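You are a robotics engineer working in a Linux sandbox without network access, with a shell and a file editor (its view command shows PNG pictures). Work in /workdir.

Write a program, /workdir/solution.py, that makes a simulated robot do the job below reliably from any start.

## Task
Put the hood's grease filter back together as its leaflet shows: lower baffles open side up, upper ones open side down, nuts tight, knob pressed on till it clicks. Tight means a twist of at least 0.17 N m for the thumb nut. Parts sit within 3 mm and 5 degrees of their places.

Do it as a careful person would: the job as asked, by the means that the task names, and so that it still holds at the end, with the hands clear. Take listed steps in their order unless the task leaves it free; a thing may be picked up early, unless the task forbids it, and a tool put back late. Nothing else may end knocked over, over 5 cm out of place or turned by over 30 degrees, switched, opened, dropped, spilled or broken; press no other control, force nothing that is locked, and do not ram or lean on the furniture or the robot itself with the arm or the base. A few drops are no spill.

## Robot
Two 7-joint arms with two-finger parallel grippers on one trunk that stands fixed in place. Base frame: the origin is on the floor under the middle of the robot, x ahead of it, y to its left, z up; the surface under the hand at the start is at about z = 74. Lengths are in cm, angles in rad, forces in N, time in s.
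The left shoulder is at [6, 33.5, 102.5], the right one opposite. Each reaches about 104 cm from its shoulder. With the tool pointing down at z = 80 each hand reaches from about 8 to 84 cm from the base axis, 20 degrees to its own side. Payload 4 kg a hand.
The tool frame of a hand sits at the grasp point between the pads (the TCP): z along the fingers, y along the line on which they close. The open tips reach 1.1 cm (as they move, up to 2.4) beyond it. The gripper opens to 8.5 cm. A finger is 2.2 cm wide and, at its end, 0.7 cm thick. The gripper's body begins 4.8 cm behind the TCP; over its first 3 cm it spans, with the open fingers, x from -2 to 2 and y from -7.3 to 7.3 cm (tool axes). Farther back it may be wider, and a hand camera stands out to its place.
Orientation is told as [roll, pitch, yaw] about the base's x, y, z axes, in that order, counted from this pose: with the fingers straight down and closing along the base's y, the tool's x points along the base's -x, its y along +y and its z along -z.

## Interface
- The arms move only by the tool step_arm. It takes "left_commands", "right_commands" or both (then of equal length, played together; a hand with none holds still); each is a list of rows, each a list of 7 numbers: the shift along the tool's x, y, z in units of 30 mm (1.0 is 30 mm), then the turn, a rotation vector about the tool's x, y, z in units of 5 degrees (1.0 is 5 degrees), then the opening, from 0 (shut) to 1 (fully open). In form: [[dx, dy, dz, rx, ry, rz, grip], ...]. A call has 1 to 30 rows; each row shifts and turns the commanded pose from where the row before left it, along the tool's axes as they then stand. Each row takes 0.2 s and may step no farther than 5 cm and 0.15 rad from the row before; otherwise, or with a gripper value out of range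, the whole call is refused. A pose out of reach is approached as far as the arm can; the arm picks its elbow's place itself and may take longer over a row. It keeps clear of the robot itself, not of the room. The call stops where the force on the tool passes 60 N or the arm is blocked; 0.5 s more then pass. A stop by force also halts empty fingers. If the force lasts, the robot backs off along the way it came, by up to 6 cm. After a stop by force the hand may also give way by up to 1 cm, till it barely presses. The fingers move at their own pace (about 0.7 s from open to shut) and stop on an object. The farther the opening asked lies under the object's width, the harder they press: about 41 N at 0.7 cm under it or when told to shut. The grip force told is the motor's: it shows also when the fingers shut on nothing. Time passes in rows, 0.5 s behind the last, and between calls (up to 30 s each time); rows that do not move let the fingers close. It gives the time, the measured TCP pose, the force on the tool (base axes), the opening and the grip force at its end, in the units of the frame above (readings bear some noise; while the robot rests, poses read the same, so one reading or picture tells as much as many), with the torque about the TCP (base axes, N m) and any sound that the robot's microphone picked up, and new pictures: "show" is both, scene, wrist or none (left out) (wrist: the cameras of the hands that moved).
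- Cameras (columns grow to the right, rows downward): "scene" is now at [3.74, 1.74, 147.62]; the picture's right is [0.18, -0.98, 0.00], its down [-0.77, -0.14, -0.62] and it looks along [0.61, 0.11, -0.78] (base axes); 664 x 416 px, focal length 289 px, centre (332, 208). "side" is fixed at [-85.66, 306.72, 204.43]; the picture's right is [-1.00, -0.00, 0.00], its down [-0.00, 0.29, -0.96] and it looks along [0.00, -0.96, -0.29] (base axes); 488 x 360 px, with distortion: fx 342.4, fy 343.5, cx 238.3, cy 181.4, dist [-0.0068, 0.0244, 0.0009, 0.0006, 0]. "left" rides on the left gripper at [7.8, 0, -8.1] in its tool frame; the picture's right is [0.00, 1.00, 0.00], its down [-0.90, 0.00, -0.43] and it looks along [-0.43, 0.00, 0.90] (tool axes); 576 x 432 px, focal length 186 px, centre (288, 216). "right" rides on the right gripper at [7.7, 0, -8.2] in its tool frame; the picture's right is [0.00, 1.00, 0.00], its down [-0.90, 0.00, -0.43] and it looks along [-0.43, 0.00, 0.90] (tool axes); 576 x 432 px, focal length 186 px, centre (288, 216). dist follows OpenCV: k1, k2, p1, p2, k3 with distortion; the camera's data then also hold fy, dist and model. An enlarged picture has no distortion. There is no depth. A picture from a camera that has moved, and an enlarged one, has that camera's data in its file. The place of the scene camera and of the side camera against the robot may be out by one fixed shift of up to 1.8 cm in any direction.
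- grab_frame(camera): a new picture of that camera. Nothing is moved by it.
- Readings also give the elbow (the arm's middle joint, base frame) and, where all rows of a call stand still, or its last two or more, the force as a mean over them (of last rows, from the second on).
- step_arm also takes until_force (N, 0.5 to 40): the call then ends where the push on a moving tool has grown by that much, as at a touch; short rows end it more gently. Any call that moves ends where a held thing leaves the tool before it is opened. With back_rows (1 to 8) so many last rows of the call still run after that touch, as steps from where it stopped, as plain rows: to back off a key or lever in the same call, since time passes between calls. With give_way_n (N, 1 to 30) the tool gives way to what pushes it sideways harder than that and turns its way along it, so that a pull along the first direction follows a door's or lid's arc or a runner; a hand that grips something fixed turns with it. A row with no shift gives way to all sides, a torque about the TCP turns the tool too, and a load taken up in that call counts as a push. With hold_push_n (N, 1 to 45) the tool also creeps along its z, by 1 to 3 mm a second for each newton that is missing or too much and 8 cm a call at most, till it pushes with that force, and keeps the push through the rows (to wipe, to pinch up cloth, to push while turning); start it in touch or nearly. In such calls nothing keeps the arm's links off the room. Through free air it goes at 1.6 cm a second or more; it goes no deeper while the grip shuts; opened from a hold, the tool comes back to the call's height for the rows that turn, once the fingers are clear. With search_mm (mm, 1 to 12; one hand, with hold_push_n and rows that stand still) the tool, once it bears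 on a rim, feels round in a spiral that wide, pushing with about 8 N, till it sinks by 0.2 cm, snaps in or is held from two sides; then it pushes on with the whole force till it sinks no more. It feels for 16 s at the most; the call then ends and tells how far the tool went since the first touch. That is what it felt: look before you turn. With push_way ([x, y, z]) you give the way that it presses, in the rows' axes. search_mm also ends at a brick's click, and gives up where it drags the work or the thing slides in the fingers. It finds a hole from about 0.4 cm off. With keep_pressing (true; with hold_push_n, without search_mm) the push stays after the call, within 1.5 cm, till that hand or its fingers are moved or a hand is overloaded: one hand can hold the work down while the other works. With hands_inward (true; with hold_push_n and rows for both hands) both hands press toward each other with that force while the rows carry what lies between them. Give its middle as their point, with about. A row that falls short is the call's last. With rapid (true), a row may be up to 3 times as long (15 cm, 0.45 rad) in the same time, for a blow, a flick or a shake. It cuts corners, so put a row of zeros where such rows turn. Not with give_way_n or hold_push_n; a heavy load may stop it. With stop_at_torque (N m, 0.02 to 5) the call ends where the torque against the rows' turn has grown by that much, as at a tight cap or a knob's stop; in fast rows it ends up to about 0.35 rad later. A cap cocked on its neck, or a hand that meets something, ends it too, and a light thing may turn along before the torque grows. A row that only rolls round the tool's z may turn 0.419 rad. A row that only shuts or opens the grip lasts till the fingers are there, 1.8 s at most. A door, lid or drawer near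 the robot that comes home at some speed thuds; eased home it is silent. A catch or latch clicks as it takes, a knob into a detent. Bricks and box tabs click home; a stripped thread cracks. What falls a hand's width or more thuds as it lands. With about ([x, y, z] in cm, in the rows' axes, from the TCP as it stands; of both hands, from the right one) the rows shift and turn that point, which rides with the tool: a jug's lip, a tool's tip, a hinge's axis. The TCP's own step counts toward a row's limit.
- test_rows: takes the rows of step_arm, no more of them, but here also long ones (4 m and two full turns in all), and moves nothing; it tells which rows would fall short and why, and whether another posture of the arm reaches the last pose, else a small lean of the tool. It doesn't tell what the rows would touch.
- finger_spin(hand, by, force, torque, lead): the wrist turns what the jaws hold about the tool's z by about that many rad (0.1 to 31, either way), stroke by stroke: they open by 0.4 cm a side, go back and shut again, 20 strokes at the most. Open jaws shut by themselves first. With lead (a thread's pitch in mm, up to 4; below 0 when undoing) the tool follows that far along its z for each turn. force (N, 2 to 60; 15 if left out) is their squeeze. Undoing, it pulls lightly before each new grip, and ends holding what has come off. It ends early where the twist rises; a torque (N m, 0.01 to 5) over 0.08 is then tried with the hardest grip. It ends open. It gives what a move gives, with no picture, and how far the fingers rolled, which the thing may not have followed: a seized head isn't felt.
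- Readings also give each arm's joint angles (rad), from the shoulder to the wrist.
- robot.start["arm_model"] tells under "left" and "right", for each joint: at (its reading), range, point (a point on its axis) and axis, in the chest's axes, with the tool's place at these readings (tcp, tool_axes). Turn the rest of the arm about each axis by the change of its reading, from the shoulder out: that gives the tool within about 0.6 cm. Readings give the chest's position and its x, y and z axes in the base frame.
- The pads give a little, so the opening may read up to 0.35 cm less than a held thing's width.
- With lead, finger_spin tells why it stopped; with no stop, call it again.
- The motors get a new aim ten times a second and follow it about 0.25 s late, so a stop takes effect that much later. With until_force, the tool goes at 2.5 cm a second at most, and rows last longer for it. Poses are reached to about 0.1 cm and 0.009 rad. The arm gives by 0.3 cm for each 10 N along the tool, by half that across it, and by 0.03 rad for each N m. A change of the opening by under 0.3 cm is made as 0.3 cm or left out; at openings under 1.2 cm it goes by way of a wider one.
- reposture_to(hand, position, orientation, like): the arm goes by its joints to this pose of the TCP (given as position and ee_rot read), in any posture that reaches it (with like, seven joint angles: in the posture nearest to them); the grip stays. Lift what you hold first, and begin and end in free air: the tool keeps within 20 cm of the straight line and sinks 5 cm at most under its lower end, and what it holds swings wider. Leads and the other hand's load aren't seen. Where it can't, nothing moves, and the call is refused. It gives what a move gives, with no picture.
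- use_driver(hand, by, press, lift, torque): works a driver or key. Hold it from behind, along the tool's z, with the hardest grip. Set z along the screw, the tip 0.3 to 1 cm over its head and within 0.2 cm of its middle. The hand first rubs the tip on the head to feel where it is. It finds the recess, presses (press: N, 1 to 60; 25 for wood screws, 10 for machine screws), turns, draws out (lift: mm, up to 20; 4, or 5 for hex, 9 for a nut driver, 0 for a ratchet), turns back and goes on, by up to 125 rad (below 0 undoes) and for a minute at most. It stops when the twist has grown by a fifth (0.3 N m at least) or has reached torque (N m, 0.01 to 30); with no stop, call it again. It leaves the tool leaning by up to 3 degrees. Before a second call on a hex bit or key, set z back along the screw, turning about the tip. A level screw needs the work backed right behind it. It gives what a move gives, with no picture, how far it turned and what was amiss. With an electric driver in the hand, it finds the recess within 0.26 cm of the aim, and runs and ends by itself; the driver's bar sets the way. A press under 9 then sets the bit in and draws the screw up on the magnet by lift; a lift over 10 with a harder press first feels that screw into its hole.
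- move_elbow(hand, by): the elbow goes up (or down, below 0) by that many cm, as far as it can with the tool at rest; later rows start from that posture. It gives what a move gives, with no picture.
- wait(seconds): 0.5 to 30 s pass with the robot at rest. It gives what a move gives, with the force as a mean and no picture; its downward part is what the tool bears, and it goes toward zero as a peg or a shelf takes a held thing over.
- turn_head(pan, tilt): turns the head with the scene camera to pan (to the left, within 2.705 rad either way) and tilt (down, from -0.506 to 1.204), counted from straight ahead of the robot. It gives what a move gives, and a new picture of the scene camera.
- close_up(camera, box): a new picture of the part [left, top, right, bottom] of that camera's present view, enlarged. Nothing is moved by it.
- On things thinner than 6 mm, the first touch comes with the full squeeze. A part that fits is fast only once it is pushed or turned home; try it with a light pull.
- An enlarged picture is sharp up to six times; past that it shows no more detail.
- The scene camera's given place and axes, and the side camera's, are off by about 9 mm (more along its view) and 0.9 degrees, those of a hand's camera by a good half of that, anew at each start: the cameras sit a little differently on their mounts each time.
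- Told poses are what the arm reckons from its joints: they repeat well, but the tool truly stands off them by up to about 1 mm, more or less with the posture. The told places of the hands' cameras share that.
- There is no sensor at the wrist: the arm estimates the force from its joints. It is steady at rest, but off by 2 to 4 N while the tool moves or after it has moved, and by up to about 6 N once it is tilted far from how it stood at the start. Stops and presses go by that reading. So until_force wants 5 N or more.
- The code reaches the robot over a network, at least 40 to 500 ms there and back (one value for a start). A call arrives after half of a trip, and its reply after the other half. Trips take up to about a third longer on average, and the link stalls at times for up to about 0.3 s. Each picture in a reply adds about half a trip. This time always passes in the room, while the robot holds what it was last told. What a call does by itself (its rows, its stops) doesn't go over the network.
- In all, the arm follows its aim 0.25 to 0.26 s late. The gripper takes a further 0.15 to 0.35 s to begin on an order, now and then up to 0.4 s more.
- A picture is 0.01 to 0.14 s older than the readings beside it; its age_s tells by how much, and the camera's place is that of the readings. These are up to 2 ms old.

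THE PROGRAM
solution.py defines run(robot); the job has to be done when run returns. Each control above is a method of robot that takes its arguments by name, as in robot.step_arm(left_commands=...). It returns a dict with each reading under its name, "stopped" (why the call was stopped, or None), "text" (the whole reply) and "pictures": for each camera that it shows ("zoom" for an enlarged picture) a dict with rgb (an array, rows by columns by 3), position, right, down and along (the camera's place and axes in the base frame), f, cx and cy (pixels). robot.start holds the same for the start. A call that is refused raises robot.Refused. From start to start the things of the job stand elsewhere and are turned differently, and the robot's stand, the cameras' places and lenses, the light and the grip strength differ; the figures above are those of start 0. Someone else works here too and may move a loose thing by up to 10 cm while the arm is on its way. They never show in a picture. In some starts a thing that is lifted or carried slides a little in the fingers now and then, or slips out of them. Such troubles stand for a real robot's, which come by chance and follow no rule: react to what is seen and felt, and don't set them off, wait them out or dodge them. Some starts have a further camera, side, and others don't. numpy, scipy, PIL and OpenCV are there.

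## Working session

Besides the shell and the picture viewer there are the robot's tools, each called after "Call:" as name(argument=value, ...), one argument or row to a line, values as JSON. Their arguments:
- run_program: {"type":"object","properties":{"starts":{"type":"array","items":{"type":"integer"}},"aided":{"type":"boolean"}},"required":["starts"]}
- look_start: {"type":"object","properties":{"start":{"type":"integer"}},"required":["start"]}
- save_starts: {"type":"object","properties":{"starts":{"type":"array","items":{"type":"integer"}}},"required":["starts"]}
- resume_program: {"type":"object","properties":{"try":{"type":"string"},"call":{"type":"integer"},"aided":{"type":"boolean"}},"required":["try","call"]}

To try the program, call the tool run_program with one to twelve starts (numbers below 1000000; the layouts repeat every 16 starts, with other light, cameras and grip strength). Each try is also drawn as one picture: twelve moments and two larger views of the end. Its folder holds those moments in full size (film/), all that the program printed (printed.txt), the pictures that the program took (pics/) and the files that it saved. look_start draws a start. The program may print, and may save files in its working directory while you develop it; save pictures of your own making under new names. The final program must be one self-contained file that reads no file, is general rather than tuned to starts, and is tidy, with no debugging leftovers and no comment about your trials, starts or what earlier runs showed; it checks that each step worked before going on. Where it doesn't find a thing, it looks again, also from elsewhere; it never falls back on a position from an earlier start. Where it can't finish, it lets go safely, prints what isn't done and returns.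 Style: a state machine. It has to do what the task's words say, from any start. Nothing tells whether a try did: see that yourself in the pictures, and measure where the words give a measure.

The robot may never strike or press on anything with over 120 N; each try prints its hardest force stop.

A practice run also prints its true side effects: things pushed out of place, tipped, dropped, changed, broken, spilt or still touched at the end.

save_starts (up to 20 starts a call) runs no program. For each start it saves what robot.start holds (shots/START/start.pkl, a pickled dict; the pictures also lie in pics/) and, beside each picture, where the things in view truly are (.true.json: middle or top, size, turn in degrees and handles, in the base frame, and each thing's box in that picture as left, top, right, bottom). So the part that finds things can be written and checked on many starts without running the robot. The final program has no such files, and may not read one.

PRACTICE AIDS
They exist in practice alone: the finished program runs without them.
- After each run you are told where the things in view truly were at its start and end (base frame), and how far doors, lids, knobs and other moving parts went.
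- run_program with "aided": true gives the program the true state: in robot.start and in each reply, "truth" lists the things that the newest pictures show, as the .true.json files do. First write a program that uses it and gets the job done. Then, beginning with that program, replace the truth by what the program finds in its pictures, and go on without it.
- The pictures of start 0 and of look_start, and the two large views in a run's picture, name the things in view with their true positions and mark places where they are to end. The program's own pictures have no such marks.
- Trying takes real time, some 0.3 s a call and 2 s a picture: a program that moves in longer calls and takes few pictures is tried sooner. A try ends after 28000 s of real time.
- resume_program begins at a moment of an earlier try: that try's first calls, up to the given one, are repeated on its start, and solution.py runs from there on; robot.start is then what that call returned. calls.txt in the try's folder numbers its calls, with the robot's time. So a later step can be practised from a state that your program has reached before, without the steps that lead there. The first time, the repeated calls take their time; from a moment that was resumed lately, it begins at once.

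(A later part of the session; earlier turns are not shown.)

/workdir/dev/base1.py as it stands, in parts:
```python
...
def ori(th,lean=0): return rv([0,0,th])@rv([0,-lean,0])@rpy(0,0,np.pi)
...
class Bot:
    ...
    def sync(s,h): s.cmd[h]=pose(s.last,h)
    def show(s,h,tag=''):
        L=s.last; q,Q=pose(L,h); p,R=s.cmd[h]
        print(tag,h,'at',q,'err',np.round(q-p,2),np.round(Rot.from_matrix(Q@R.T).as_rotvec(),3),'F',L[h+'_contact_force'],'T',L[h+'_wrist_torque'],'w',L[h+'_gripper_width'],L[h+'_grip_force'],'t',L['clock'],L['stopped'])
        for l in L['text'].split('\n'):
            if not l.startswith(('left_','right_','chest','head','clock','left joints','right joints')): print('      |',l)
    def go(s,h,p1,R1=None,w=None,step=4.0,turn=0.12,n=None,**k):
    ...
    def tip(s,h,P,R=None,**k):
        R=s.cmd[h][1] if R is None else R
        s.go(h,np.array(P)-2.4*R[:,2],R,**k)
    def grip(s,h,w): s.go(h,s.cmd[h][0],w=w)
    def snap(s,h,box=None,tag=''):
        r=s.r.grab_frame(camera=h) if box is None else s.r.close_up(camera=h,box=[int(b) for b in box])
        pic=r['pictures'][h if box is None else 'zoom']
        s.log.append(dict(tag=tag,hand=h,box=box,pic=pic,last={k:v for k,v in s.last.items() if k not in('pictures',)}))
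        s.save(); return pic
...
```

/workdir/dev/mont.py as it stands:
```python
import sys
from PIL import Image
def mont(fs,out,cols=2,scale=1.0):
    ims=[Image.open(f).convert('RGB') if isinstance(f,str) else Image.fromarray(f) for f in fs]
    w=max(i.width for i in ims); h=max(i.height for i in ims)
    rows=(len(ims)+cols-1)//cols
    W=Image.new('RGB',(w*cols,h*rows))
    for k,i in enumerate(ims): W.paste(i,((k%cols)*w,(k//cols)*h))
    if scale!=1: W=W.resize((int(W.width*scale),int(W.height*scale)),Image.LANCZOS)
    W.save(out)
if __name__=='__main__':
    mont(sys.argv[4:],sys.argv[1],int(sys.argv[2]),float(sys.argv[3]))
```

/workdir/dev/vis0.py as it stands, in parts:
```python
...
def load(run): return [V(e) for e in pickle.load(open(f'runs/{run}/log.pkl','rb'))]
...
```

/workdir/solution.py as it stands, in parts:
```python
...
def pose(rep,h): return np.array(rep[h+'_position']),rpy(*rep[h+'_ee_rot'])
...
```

```bash
cd /workdir && head -c 2500 runs/008_start3/printed.txt | cut -c1-250; fs=($(ls runs/008_start3/pics/*.png | grep -v 000_)); python3 dev/mont.py pics/a.png 5 0.55 ${fs[@]}
```

```text
go right at [ 44.93 -28.02 100.06] err [-0.07 -0.02  0.06] [-0.003  0.002 -0.003] F [1.8, 1.0, 1.5] T [-0.08, 0.2, -0.19] w 8.53 0.1 t 8.2 None
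go left at [56.2  17.27 86.28] err [ 0.    0.06 -0.01] [ 0.003  0.002 -0.002] F [0.0, -0.5, -0.4] T [0.14, 0.02, 0.13] w 3.44 0.1 t 11.6 None
go left at [56.22 17.33 77.78] err [ 0.02  0.12 -0.06] [ 0.003 -0.    -0.002] F [0.9, 0.5, -1.0] T [-0.19, 0.21, -0.09] w 3.44 0.1 t 15.7 None
go left at [56.23 17.17 77.83] err [ 0.03 -0.04 -0.01] [ 0.003 -0.    -0.002] F [0.9, 0.1, 0.0] T [-0.26, 0.32, -0.06] w 1.81 22.6 t 16.9 None
go left at [56.19 17.26 83.31] err [-0.01  0.05  0.02] [ 0.003 -0.    -0.004] F [1.0, -0.3, -1.8] T [0.17, 0.19, -0.11] w 1.81 22.8 t 18.9 None
go left at [61.5   2.22 83.22] err [-0.1   0.01 -0.07] [-0.002  0.    -0.004] F [0.6, 0.1, -2.2] T [-0.11, 0.18, -0.04] w 1.81 23.0 t 21.4 None
go left at [61.58  2.25 82.29] err [-0.02  0.04 -0.  ] [-0.002 -0.002 -0.001] F [-0.1, -0.3, -2.1] T [0.03, 0.02, 0.08] w 1.81 22.8 t 22.2 None
go left at [61.57  2.27 80.07] err [-0.03  0.06  0.08] [ 0.002 -0.    -0.002] F [0.8, -0.9, 0.1] T [-0.02, -0.02, 0.08] w 1.81 22.6 t 24.6 None
go left at [61.6   2.2  79.98] err [ 0.   -0.01 -0.01] [ 0.002 -0.    -0.002] F [-0.1, -0.7, -0.2] T [-0.14, -0.01, 0.11] w 2.65 0.1 t 26.1 None
go left at [61.54  2.22 86.3 ] err [-0.06  0.01  0.01] [ 0.002 -0.002 -0.001] F [1.3, -0.6, -0.8] T [0.07, 0.36, 0.13] w 2.65 0.2 t 27.1 None
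go left at [50.61  8.57 84.45] err [-0.15  0.04  0.05] [-0.002 -0.     0.002] F [0.2, -0.4, -0.3] T [0.11, 0.16, 0.22] w 4.03 0.0 t 30.7 None
go left at [50.73  8.54 77.98] err [-0.03  0.01  0.03] [0. 0. 0.] F [-0.6, -0.7, 0.4] T [0.21, 0.06, 0.31] w 4.03 0.1 t 33.9 None
go left at [50.71  8.55 77.93] err [-0.05  0.02 -0.02] [0. 0. 0.] F [-0.7, -0.6, 0.3] T [0.2, 0.08, 0.3] w 2.48 19.7 t 35.4 None
go left at [50.7   8.56 83.47] err [-0.06  0.03  0.07] [0. 0. 0.] F [-1.1, -0.3, -0.9] T [-0.07, -0.03, 0.08] w 2.48 19.9 t 36.6 None
go left at [61.54 13.12 83.38] err [-0.06  0.02 -0.02] [-0.003  0.    -0.004] F [-0.5, -0.3, -0.7] T [-0.08, -0.02, -0.07] w 2.48 19.9 t 41.1 None
go left at [61.55 13.13 82.39] err [-0.05  0.03 -0.01] [-0.005  0.001 -0.006] F [0.2, -0.1, -0.4] T [-0.07, 0.01, 0.13] w 2.48 20.0 t 42.0 None
go left at [61.59 13.08 81.69] err [-0.01 -0.02  0.49] [-0.004 -0.    -0.006] F [-0.2, -0.2, -0.3] T [0.02, -0.24, 0.09] w 2.48 19.4 t 44.3 stopped in row 8 (left hand): the force on the tool changed by as much as was asked; the commanded 
```

View /workdir/pics/a.png

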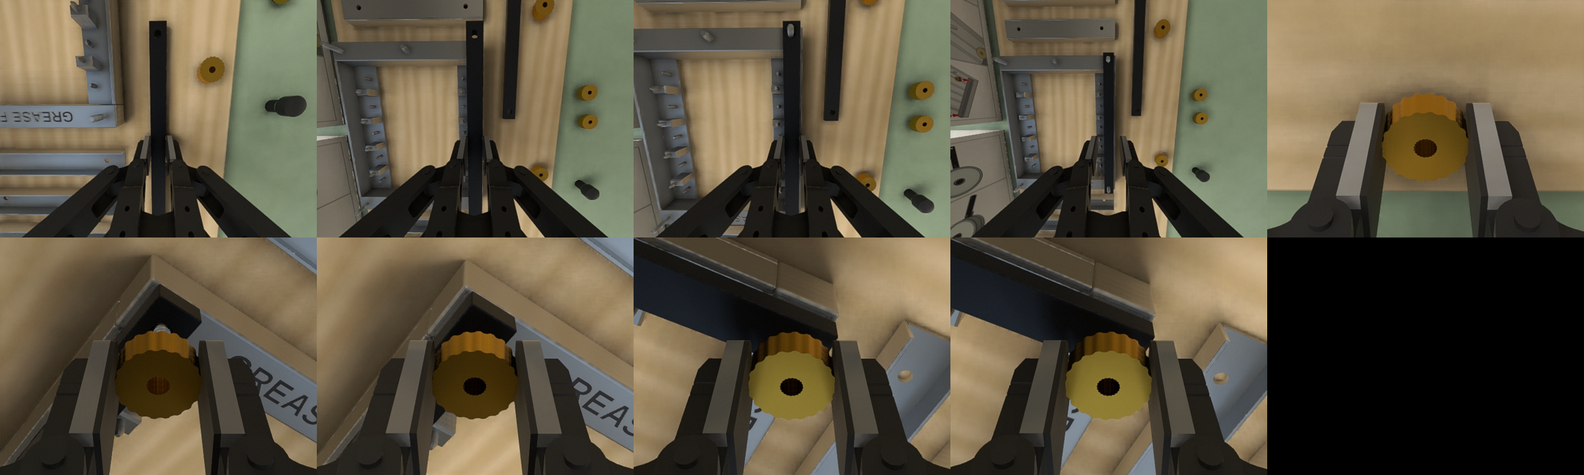

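```bash
cd /workdir && tail -5 runs/008_start3/calls.txt; cat dev/base1.py > solution.py; cat >> solution.py <<'E'
def run(robot):
    b=Bot(robot); L='left'; Rr='right'; pi=np.pi
    b.g[L]=1.5/8.53
    for i in range(3):
        b.last=robot.finger_spin(hand=L,by=31,force=15,torque=0.22,lead=1.25); b.show(L,'spin'); b.sync(L); b.g[L]=b.last['left_gripper_width']/8.53
        print(b.last['left_joint angles'])
        b.snap(L,[216,200,360,308])
        if b.last['stopped']: break
    p=b.cmd[L][0]
    b.go(L,p+[0,0,6]); b.snap(L,[216,160,360,268]); b.tip(L,[55,25,90]);
    b.tip(Rr,[41.56,12.2,83],ori(pi/2),w=4)
    b.tip(Rr,[41.56,12.2,75.2],step=1.5,until_force=8)
    b.grip(Rr,1.2); b.snap(Rr,[216,200,360,308])
    b.tip(Rr,[41.56,12.2,83]); b.tip(Rr,[70.4,-10.0,83],ori(pi/2)); b.tip(Rr,[70.4,-10.0,80]); b.snap(Rr,[216,200,360,308])
    b.tip(Rr,[70.4,-10.0,78.2],step=0.15,until_force=6); b.snap(Rr,[216,200,360,308])
    b.last=robot.step_arm(right_commands=[[0,0,0,0,0,0,b.g[Rr]]]*5,hold_push_n=12,search_mm=3); b.show(Rr,'search'); b.sync(Rr)
    b.snap(Rr,[216,200,360,308])
    b.last=robot.step_arm(right_commands=[[0,0,0,0,0,0,b.g[Rr]]]*10,hold_push_n=30); b.show(Rr,'push'); b.sync(Rr)
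    b.snap(Rr,[216,200,360,308])
    b.grip(Rr,3.5); b.tip(Rr,[70.5,-10.1,84]); b.snap(Rr,[216,160,360,268])
E
```

```text
32 54.6 s step_arm
33 56.3 s step_arm
34 56.4 s close_up
35 58.1 s step_arm
36 58.2 s close_up
```

Call:
resume_program(
  try="008_start3",
  call=34,
)

```text
start 3: the program ran to its end; ended at 270 s after 26 calls; force stops 0; side effects: none; picture: runs/009_start3/film.png
truly, at the start (base frame, cm): filter frame middle [70.5, 1.5, 77.2], turned -90.0 degrees; baffle middle [70.0, 19.0, 75.8], turned -90.0 degrees; baffle middle [70.0, 24.6, 75.8], turned -90.0 degrees; baffle middle [70.0, 30.2, 75.8], turned -90.0 degrees; baffle middle [70.0, 35.8, 75.8], turned -90.0 degrees; baffle middle [60.6, 44.7, 75.8], turned 114.0 degrees; baffle middle [70.0, -16.0, 75.8], turned 90.0 degrees; baffle middle [70.0, -21.8, 75.8], turned 90.0 degrees; baffle middle [70.0, -27.6, 75.8], turned 90.0 degrees; baffle middle [70.0, -33.4, 75.8], turned 90.0 degrees; clamp bar middle [56.2, 16.5, 75.6], turned -90.0 degrees; clamp bar middle [56.2, -13.5, 75.6], turned -90.0 degrees; thumb nut middle [50.8, 8.5, 75.9], turned -90.0 degrees; thumb nut middle [43.6, -4.8, 74.7], turned -29.0 degrees; thumb nut middle [42.8, -0.1, 74.7], turned 74.0 degrees; thumb nut middle [52.4, -15.9, 75.9], turned 78.0 degrees
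truly, at the end (base frame, cm): filter frame middle [70.4, 1.8, 77.2], turned -90.0 degrees; baffle middle [70.0, 19.0, 75.8], turned -90.0 degrees; baffle middle [70.0, 24.6, 75.8], turned -90.0 degrees; baffle middle [70.0, 30.2, 75.8], turned -90.0 degrees; baffle middle [70.0, 35.8, 75.8], turned -90.0 degrees; baffle middle [60.6, 44.7, 75.8], turned 114.0 degrees; baffle middle [70.0, -16.0, 75.8], turned 90.0 degrees; baffle middle [70.0, -21.8, 75.8], turned 90.0 degrees; baffle middle [70.0, -27.6, 75.8], turned 90.0 degrees; baffle middle [70.0, -33.4, 75.8], turned 90.0 degrees; clamp bar middle [61.6, 1.8, 77.9], turned -90.0 degrees; clamp bar middle [56.2, -13.5, 75.6], turned -90.0 degrees; thumb nut middle [61.7, 13.4, 79.0], turned 16.0 degrees; thumb nut middle [43.6, -4.8, 74.7], turned -29.0 degrees; thumb nut middle [42.8, -0.1, 74.7], turned 74.0 degrees; thumb nut middle [52.4, -15.9, 75.9], turned 78.0 degrees
orque asked for
      | fingers rolled: 6.964
      | strokes: 5
      | stopped: the twist at the wrist rose to the torque asked for
[0.305, 0.883, -0.061, 1.262, 0.052, 0.997, 0.164]
go left at [61.52 13.23 87.32] err [-0.01 -0.03  0.02] [-0.001 -0.002  0.   ] F [-0.2, -1.5, -1.7] T [0.31, -0.07, 0.09] w 3.76 0.0 t 228.9 None
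go left at [55.04 24.98 92.46] err [ 0.04 -0.03  0.06] [-0.003 -0.005  0.   ] F [1.0, -0.4, -0.7] T [-0.1, 0.22, -0.01] w 3.76 0.0 t 230.6 None
go right at [41.56 12.25 85.4 ] err [0.   0.05 0.  ] [-0.003  0.002 -0.002] F [0.7, 1.4, 0.1] T [0.01, -0.08, -0.2] w 3.97 0.1 t 233.4 None
go right at [41.59 12.17 77.59] err [ 0.03 -0.03 -0.01] [ 0.002  0.002 -0.001] F [-0.2, -0.6, -0.9] T [0.09, 0.04, -0.11] w 3.97 0.1 t 237.2 None
go right at [41.59 12.18 77.61] err [ 0.03 -0.02  0.01] [ 0.002 -0.    -0.001] F [-0.1, -0.5, -0.8] T [0.09, 0.06, -0.11] w 2.29 21.8 t 238.6 None
go right at [41.56 12.15 85.4 ] err [ 0.   -0.05  0.  ] [ 0.002  0.002 -0.001] F [0.2, -1.3, 0.9] T [0.25, 0.03, -0.09] w 2.29 22.7 t 239.9 None
go right at [70.38 -9.93 85.41] err [-0.02  0.07  0.01] [ 0.005  0.003 -0.   ] F [0.1, 1.7, -0.8] T [-0.15, -0.04, -0.21] w 2.29 22.4 t 242.5 None
go right at [ 70.38 -10.03  82.3 ] err [-0.02 -0.03 -0.1 ] [ 0.002  0.002 -0.001] F [0.4, 1.4, -1.5] T [-0.23, 0.03, -0.1] w 2.29 21.9 t 243.5 None
go right at [70.37 -9.98 81.16] err [-0.03  0.02  0.56] [ 0.002  0.002 -0.001] F [0.6, 0.1, 1.2] T [-0.05, 0.11, -0.06] w 2.29 22.5 t 246.7 stopped in row 12 (right hand): the force on the tool changed by as much as was asked; the commanded pose now lies on the row's line, as far along as the tool got
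      | stopped in row 12 (right hand): the force on the tool changed by as much as was asked; the commanded pose now lies on the row's line, as far along as the tool got
search right at [ 70.25 -10.03  81.04] err [-0.12 -0.05 -0.12] [-0.005 -0.001  0.015] F [-3.6, -5.1, 6.4] T [-0.05, -0.1, -0.18] w 2.25 22.0 t 264.1 None
      | the right tool went since the first touch: [-0.13, -0.06, -0.11]
push right at [70.37 -9.67 79.79] err [ 0.12  0.36 -1.25] [ 0.007 -0.008 -0.017] F [-9.4, -2.9, 29.3] T [-0.48, 0.26, -0.17] w 2.25 21.1 t 266.9 None
      | heard: snap
go right at [70.36 -9.67 79.77] err [-0.01  0.   -0.02] [0. 0. 0.] F [0.3, 1.9, 0.2] T [-0.35, 0.01, -0.19] w 3.53 0.0 t 269.2 None
go right at [ 70.35 -10.09  84.16] err [-0.13  0.02 -2.24] [-0.002  0.009  0.   ] F [-0.3, 2.1, -0.1] T [-0.25, -0.02, -0.09] w 3.53 0.0 t 270.2 None
```

```bash
cd /workdir && head -12 runs/009_start3/printed.txt | cut -c1-250; tail -28 runs/009_start3/calls.txt | tr '\n' ';'; fs=($(ls runs/009_start3/pics/*zoom.png | tail -9)); python3 dev/mont.py pics/a.png 5 0.55 ${fs[@]}
```

```text
spin left at [61.51 13.26 81.45] err [-0.11  0.12 -0.12] [ 0.007  0.    -0.862] F [-0.1, 0.0, -0.5] T [0.04, -0.1, -0.03] w 3.8 0.0 t 115.8 None
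      | fingers rolled: 13.439
      | strokes: 5
[0.014, 0.993, -0.7, 1.251, 0.653, 1.114, 2.786]
spin left at [61.39 13.25 81.36] err [-0.12 -0.01 -0.09] [-0.01   0.008 -0.005] F [-0.5, -0.2, -0.8] T [-0.19, -0.14, 0.07] w 3.8 0.1 t 175.6 None
      | fingers rolled: 12.566
      | strokes: 5
[-0.014, 1.014, -0.759, 1.25, 0.695, 1.134, 2.77]
spin left at [61.53 13.26 81.3 ] err [ 0.14  0.01 -0.06] [-0.004  0.016  3.019] F [0.6, -1.7, -0.7] T [0.22, 0.12, 0.14] w 3.76 0.0 t 227.7 the twist at the wrist rose to the torque asked for
      | fingers rolled: 6.964
      | strokes: 5
      | stopped: the twist at the wrist rose to the torque asked for
33 56.3 s step_arm;34 56.4 s close_up;35 115.8 s finger_spin;36 115.9 s close_up;37 175.6 s finger_spin;38 175.7 s close_up;39 227.7 s finger_spin;40 227.8 s close_up;41 228.9 s step_arm;42 229.1 s close_up;43 230.6 s step_arm;44 233.4 s step_arm;45 237.2 s step_arm;46 238.6 s step_arm;47 238.7 s close_up;48 239.9 s step_arm;49 242.5 s step_arm;50 243.5 s step_arm;51 243.6 s close_up;52 246.7 s step_arm;53 246.8 s close_up;54 264.1 s step_arm;55 264.2 s close_up;56 266.9 s step_arm;57 267.1 s close_up;58 269.2 s step_arm;59 270.2 s step_arm;60 270.4 s close_up;
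```

View /workdir/pics/a.png

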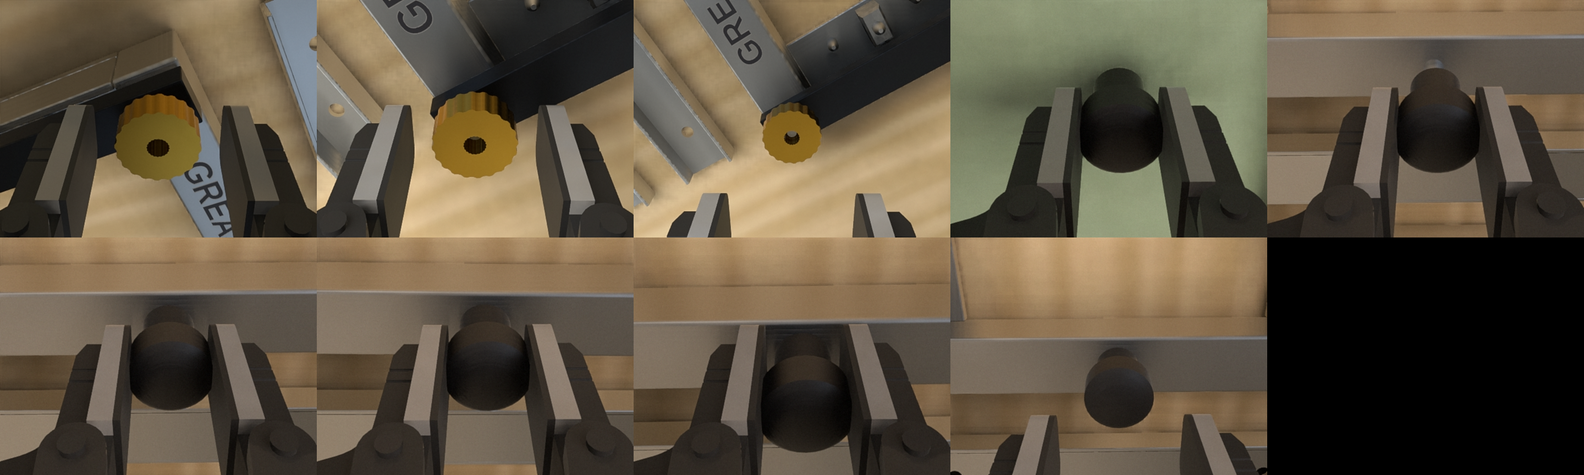

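```bash
cd /workdir; for r in 005_start3 006_start3 007_start3 008_start3 009_start3; do stat -c '%y %n' runs/$r/solution.py runs/$r/film.png runs/$r/pics/000_left.png; done 2>&1 | cut -c12-19,36-; python3 - <<'E'
import sys; sys.path.insert(0,'dev')
from vis0 import *; from base0 import pose
for v in load('006_start3'):
    if v.e['box'] is None:
        p,R=pose(v.e['last'],'left')
        print(np.round(R.T@(v.t-p),3),np.round(Rot.from_matrix(R.T@v.R).as_rotvec(),4))
E
```

```text
02:04:24 runs/005_start3/solution.py
00:00:00 runs/005_start3/film.png
00:00:00 runs/005_start3/pics/000_left.png
02:09:03 runs/006_start3/solution.py
00:00:00 runs/006_start3/film.png
00:00:00 runs/006_start3/pics/000_left.png
02:13:05 runs/007_start3/solution.py
00:00:00 runs/007_start3/film.png
00:00:00 runs/007_start3/pics/000_left.png
02:16:17 runs/008_start3/solution.py
00:00:00 runs/008_start3/film.png
00:00:00 runs/008_start3/pics/000_left.png
02:19:48 runs/009_start3/solution.py
00:00:00 runs/009_start3/film.png
t statx /pics/000_left.png': No such file or directory
[ 7.675 -0.029 -8.2  ] [-0.3467 -0.3481  1.543 ]
[ 7.718 -0.017 -8.17 ] [-0.349  -0.3493  1.5423]
[ 7.69   0.028 -8.16 ] [-0.3488 -0.3505  1.543 ]
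[ 7.69e+00 -3.00e-03 -8.19e+00] [-0.3499 -0.3496  1.5427]
[ 7.672e+00  5.000e-03 -8.180e+00] [-0.3482 -0.3511  1.5413]
[ 7.706e+00  5.000e-03 -8.175e+00] [-0.349  -0.3499  1.5423]
[ 7.664  0.015 -8.195] [-0.3484 -0.3493  1.543 ]
```

```bash
cd /workdir && ls -la . dev runs && cat dev/base1.py && cat dev/vis0.py
```

```text
.:
total 40
drwxr-xr-x  7 agent agent 4096 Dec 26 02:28 .
drwxr-xr-x 22 root  root  4096 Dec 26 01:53 ..
drwxr-xr-x  2 agent agent 4096 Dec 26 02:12 dev
drwxr-xr-x  2 agent agent 4096 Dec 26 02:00 pics
drwxr-xr-x 10 agent agent 4096 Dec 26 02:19 runs
drwxr-xr-x 18 agent agent 4096 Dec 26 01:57 shots
-rw-r--r--  1 agent agent 3542 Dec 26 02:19 solution.py
drwxr-xr-x  3 agent agent 4096 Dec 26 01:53 start0
-rw-r--r--  1 agent agent  532 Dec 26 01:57 summ.py

dev:
total 40
drwxr-xr-x 2 agent agent 4096 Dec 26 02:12 .
drwxr-xr-x 7 agent agent 4096 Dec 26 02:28 ..
-rw-r--r-- 1 agent agent 1997 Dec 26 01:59 base0.py
-rw-r--r-- 1 agent agent 2336 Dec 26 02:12 base1.py
-rw-r--r-- 1 agent agent 3265 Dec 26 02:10 geo.py
-rw-r--r-- 1 agent agent 2136 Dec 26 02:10 geo_cams.pkl
-rw-r--r-- 1 agent agent 2907 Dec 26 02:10 meas.py
-rw-r--r-- 1 agent agent  561 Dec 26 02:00 mont.py
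-rw-r--r-- 1 agent agent  524 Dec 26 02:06 mounts.py
-rw-r--r-- 1 agent agent 2165 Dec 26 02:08 vis0.py

runs:
total 40
drwxr-xr-x 10 agent agent 4096 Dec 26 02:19 .
drwxr-xr-x  7 agent agent 4096 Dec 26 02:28 ..
drwxr-xr-x  4 agent agent 4096 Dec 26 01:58 002_start3
drwxr-xr-x  4 agent agent 4096 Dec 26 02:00 003_start3
drwxr-xr-x  4 agent agent 4096 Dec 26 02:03 004_start3
drwxr-xr-x  4 agent agent 4096 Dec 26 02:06 005_start3
drwxr-xr-x  4 agent agent 4096 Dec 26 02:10 006_start3
drwxr-xr-x  4 agent agent 4096 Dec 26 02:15 007_start3
drwxr-xr-x  4 agent agent 4096 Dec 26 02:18 008_start3
drwxr-xr-x  4 agent agent 4096 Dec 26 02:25 009_start3
import numpy as np, pickle
from scipy.spatial.transform import Rotation as Rot
R0=np.diag([-1.,1,-1])
def rv(w): return Rot.from_rotvec(w).as_matrix()
def rpy(r=0,p=0,y=0): return Rot.from_euler('xyz',[r,p,y]).as_matrix()@R0
def ori(th,lean=0): return rv([0,0,th])@rv([0,-lean,0])@rpy(0,0,np.pi)
def pose(rep,h): return np.array(rep[h+'_position']),rpy(*rep[h+'_ee_rot'])
class Bot:
    def __init__(s,robot):
        s.r=robot; s.last=robot.start; s.g={h:robot.start[h+'_gripper_width']/8.53 for h in('left','right')}; s.log=[]
        s.cmd={h:pose(s.last,h) for h in s.g}
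    def sync(s,h): s.cmd[h]=pose(s.last,h)
    def show(s,h,tag=''):
        L=s.last; q,Q=pose(L,h); p,R=s.cmd[h]
        print(tag,h,'at',q,'err',np.round(q-p,2),np.round(Rot.from_matrix(Q@R.T).as_rotvec(),3),'F',L[h+'_contact_force'],'T',L[h+'_wrist_torque'],'w',L[h+'_gripper_width'],L[h+'_grip_force'],'t',L['clock'],L['stopped'])
        for l in L['text'].split('\n'):
            if not l.startswith(('left_','right_','chest','head','clock','left joints','right joints')): print('      |',l)
    def go(s,h,p1,R1=None,w=None,step=4.0,turn=0.12,n=None,**k):
        if w is not None: s.g[h]=w/8.53
        p,R=s.cmd[h]; p1=np.array(p1,float); R1=R if R1 is None else R1
        v=Rot.from_matrix(R.T@R1).as_rotvec()
        if n is None: n=int(max(1,np.ceil(np.linalg.norm(p1-p)/step),np.ceil(np.linalg.norm(v)/turn)))
        rows=[[*map(float,(R@rv(v*i/n)).T@(p1-p)/n/3),*map(float,np.degrees(v/n)/5),min(1.,s.g[h])] for i in range(n)]
        for i in range(0,len(rows),30):
            s.last=s.r.step_arm(**{h+'_commands':rows[i:i+30]},**k)
            if s.last['stopped']: break
        s.cmd[h]=(p1,R1); s.show(h,'go')
        if s.last['stopped'] or 'hold_push_n' in k: s.sync(h)
    def tip(s,h,P,R=None,**k):
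        R=s.cmd[h][1] if R is None else R
        s.go(h,np.array(P)-2.4*R[:,2],R,**k)
    def grip(s,h,w): s.go(h,s.cmd[h][0],w=w)
    def snap(s,h,box=None,tag=''):
        r=s.r.grab_frame(camera=h) if box is None else s.r.close_up(camera=h,box=[int(b) for b in box])
        pic=r['pictures'][h if box is None else 'zoom']
        s.log.append(dict(tag=tag,hand=h,box=box,pic=pic,last={k:v for k,v in s.last.items() if k not in('pictures',)}))
        s.save(); return pic
    def save(s): pickle.dump(s.log,open('log.pkl','wb'))
import numpy as np, cv2, pickle
from scipy.spatial.transform import Rotation as Rot
from scipy.optimize import least_squares
def rv(w): return Rot.from_rotvec(w).as_matrix()
class V:
    def __init__(s,e):
        p=e['pic']; s.e=e; s.rgb=p['rgb']; s.f=p['f']; s.c=np.array([p['cx'],p['cy']])-0.5
        U,_,Wt=np.linalg.svd(np.stack([p['right'],p['down'],p['along']],1)); s.R0=U@Wt; s.t0=np.array(p['position'],float)
        s.set(np.zeros(6)); s.img=cv2.GaussianBlur(np.sqrt(s.rgb.astype(np.float32)+4)*16,(0,0),0.7)
    def set(s,d,k=1.): s.R=s.R0@rv(d[3:6]); s.t=s.t0+s.R0@d[:3]; s.k=k
    def proj(s,P):
        q=(np.asarray(P)-s.t)@s.R
        return s.c+s.k*s.f*q[...,:2]/q[...,2:]
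    def ray(s,uv):
        uv=np.asarray(uv,float); return np.concatenate([(uv-s.c)/(s.f*s.k),np.ones(uv.shape[:-1]+(1,))],-1)@s.R.T
    def onz(s,uv,z):
        r=s.ray(uv); return s.t+r*((z-s.t[2])/r[...,2:])
def load(run): return [V(e) for e in pickle.load(open(f'runs/{run}/log.pkl','rb'))]
def seg(a,b,sp=0.25,m=0.12):
    a=np.array(a,float);b=np.array(b,float);L=np.linalg.norm(b-a)
    return a,b
def hidden(P,eye,boxes):
    lo=np.array([b[0] for b in boxes])+0.02; hi=np.array([b[1] for b in boxes])-0.02
    d=eye-P; d=np.where(abs(d)<1e-9,1e-9,d)
    t1=(lo[None]-P[:,None])/d[:,None]; t2=(hi[None]-P[:,None])/d[:,None]
    tn=np.minimum(t1,t2).max(2); tf=np.maximum(t1,t2).min(2)
    return ((tn<tf)&(tf>0)&(tn<1)).any(1)
def profiles(v,uv,n,r,k=2):
    s=np.arange(-r-1,r+1.01,0.5); t=np.stack([-n[:,1],n[:,0]],1)
    acc=0
    for j in range(-k,k+1):
        q=uv[:,None]+n[:,None]*s[None,:,None]+t[:,None]*j
        acc=acc+cv2.remap(v.img,q[...,0].astype(np.float32),q[...,1].astype(np.float32),cv2.INTER_LINEAR,borderMode=cv2.BORDER_REPLICATE)
    acc/=2*k+1
    g=np.linalg.norm(acc[:,2:]-acc[:,:-2],axis=2)
    return s[1:-1],g
def peaks(s,g,sig):
    pk=(g[:,1:-1]>=g[:,:-2])&(g[:,1:-1]>g[:,2:])
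    sc=np.where(pk,np.sqrt(g[:,1:-1])*np.exp(-0.5*(s[1:-1]/sig)**2),0)
    j=sc.argmax(1)+1; i=np.arange(len(g))
    a,b,c=g[i,j-1],g[i,j],g[i,j+1]
    off=s[j]+0.5*np.clip(0.5*(a-c)/np.minimum(a-2*b+c,-1e-6),-1,1)
    return off,np.where(sc.max(1)>0,b,0)
```

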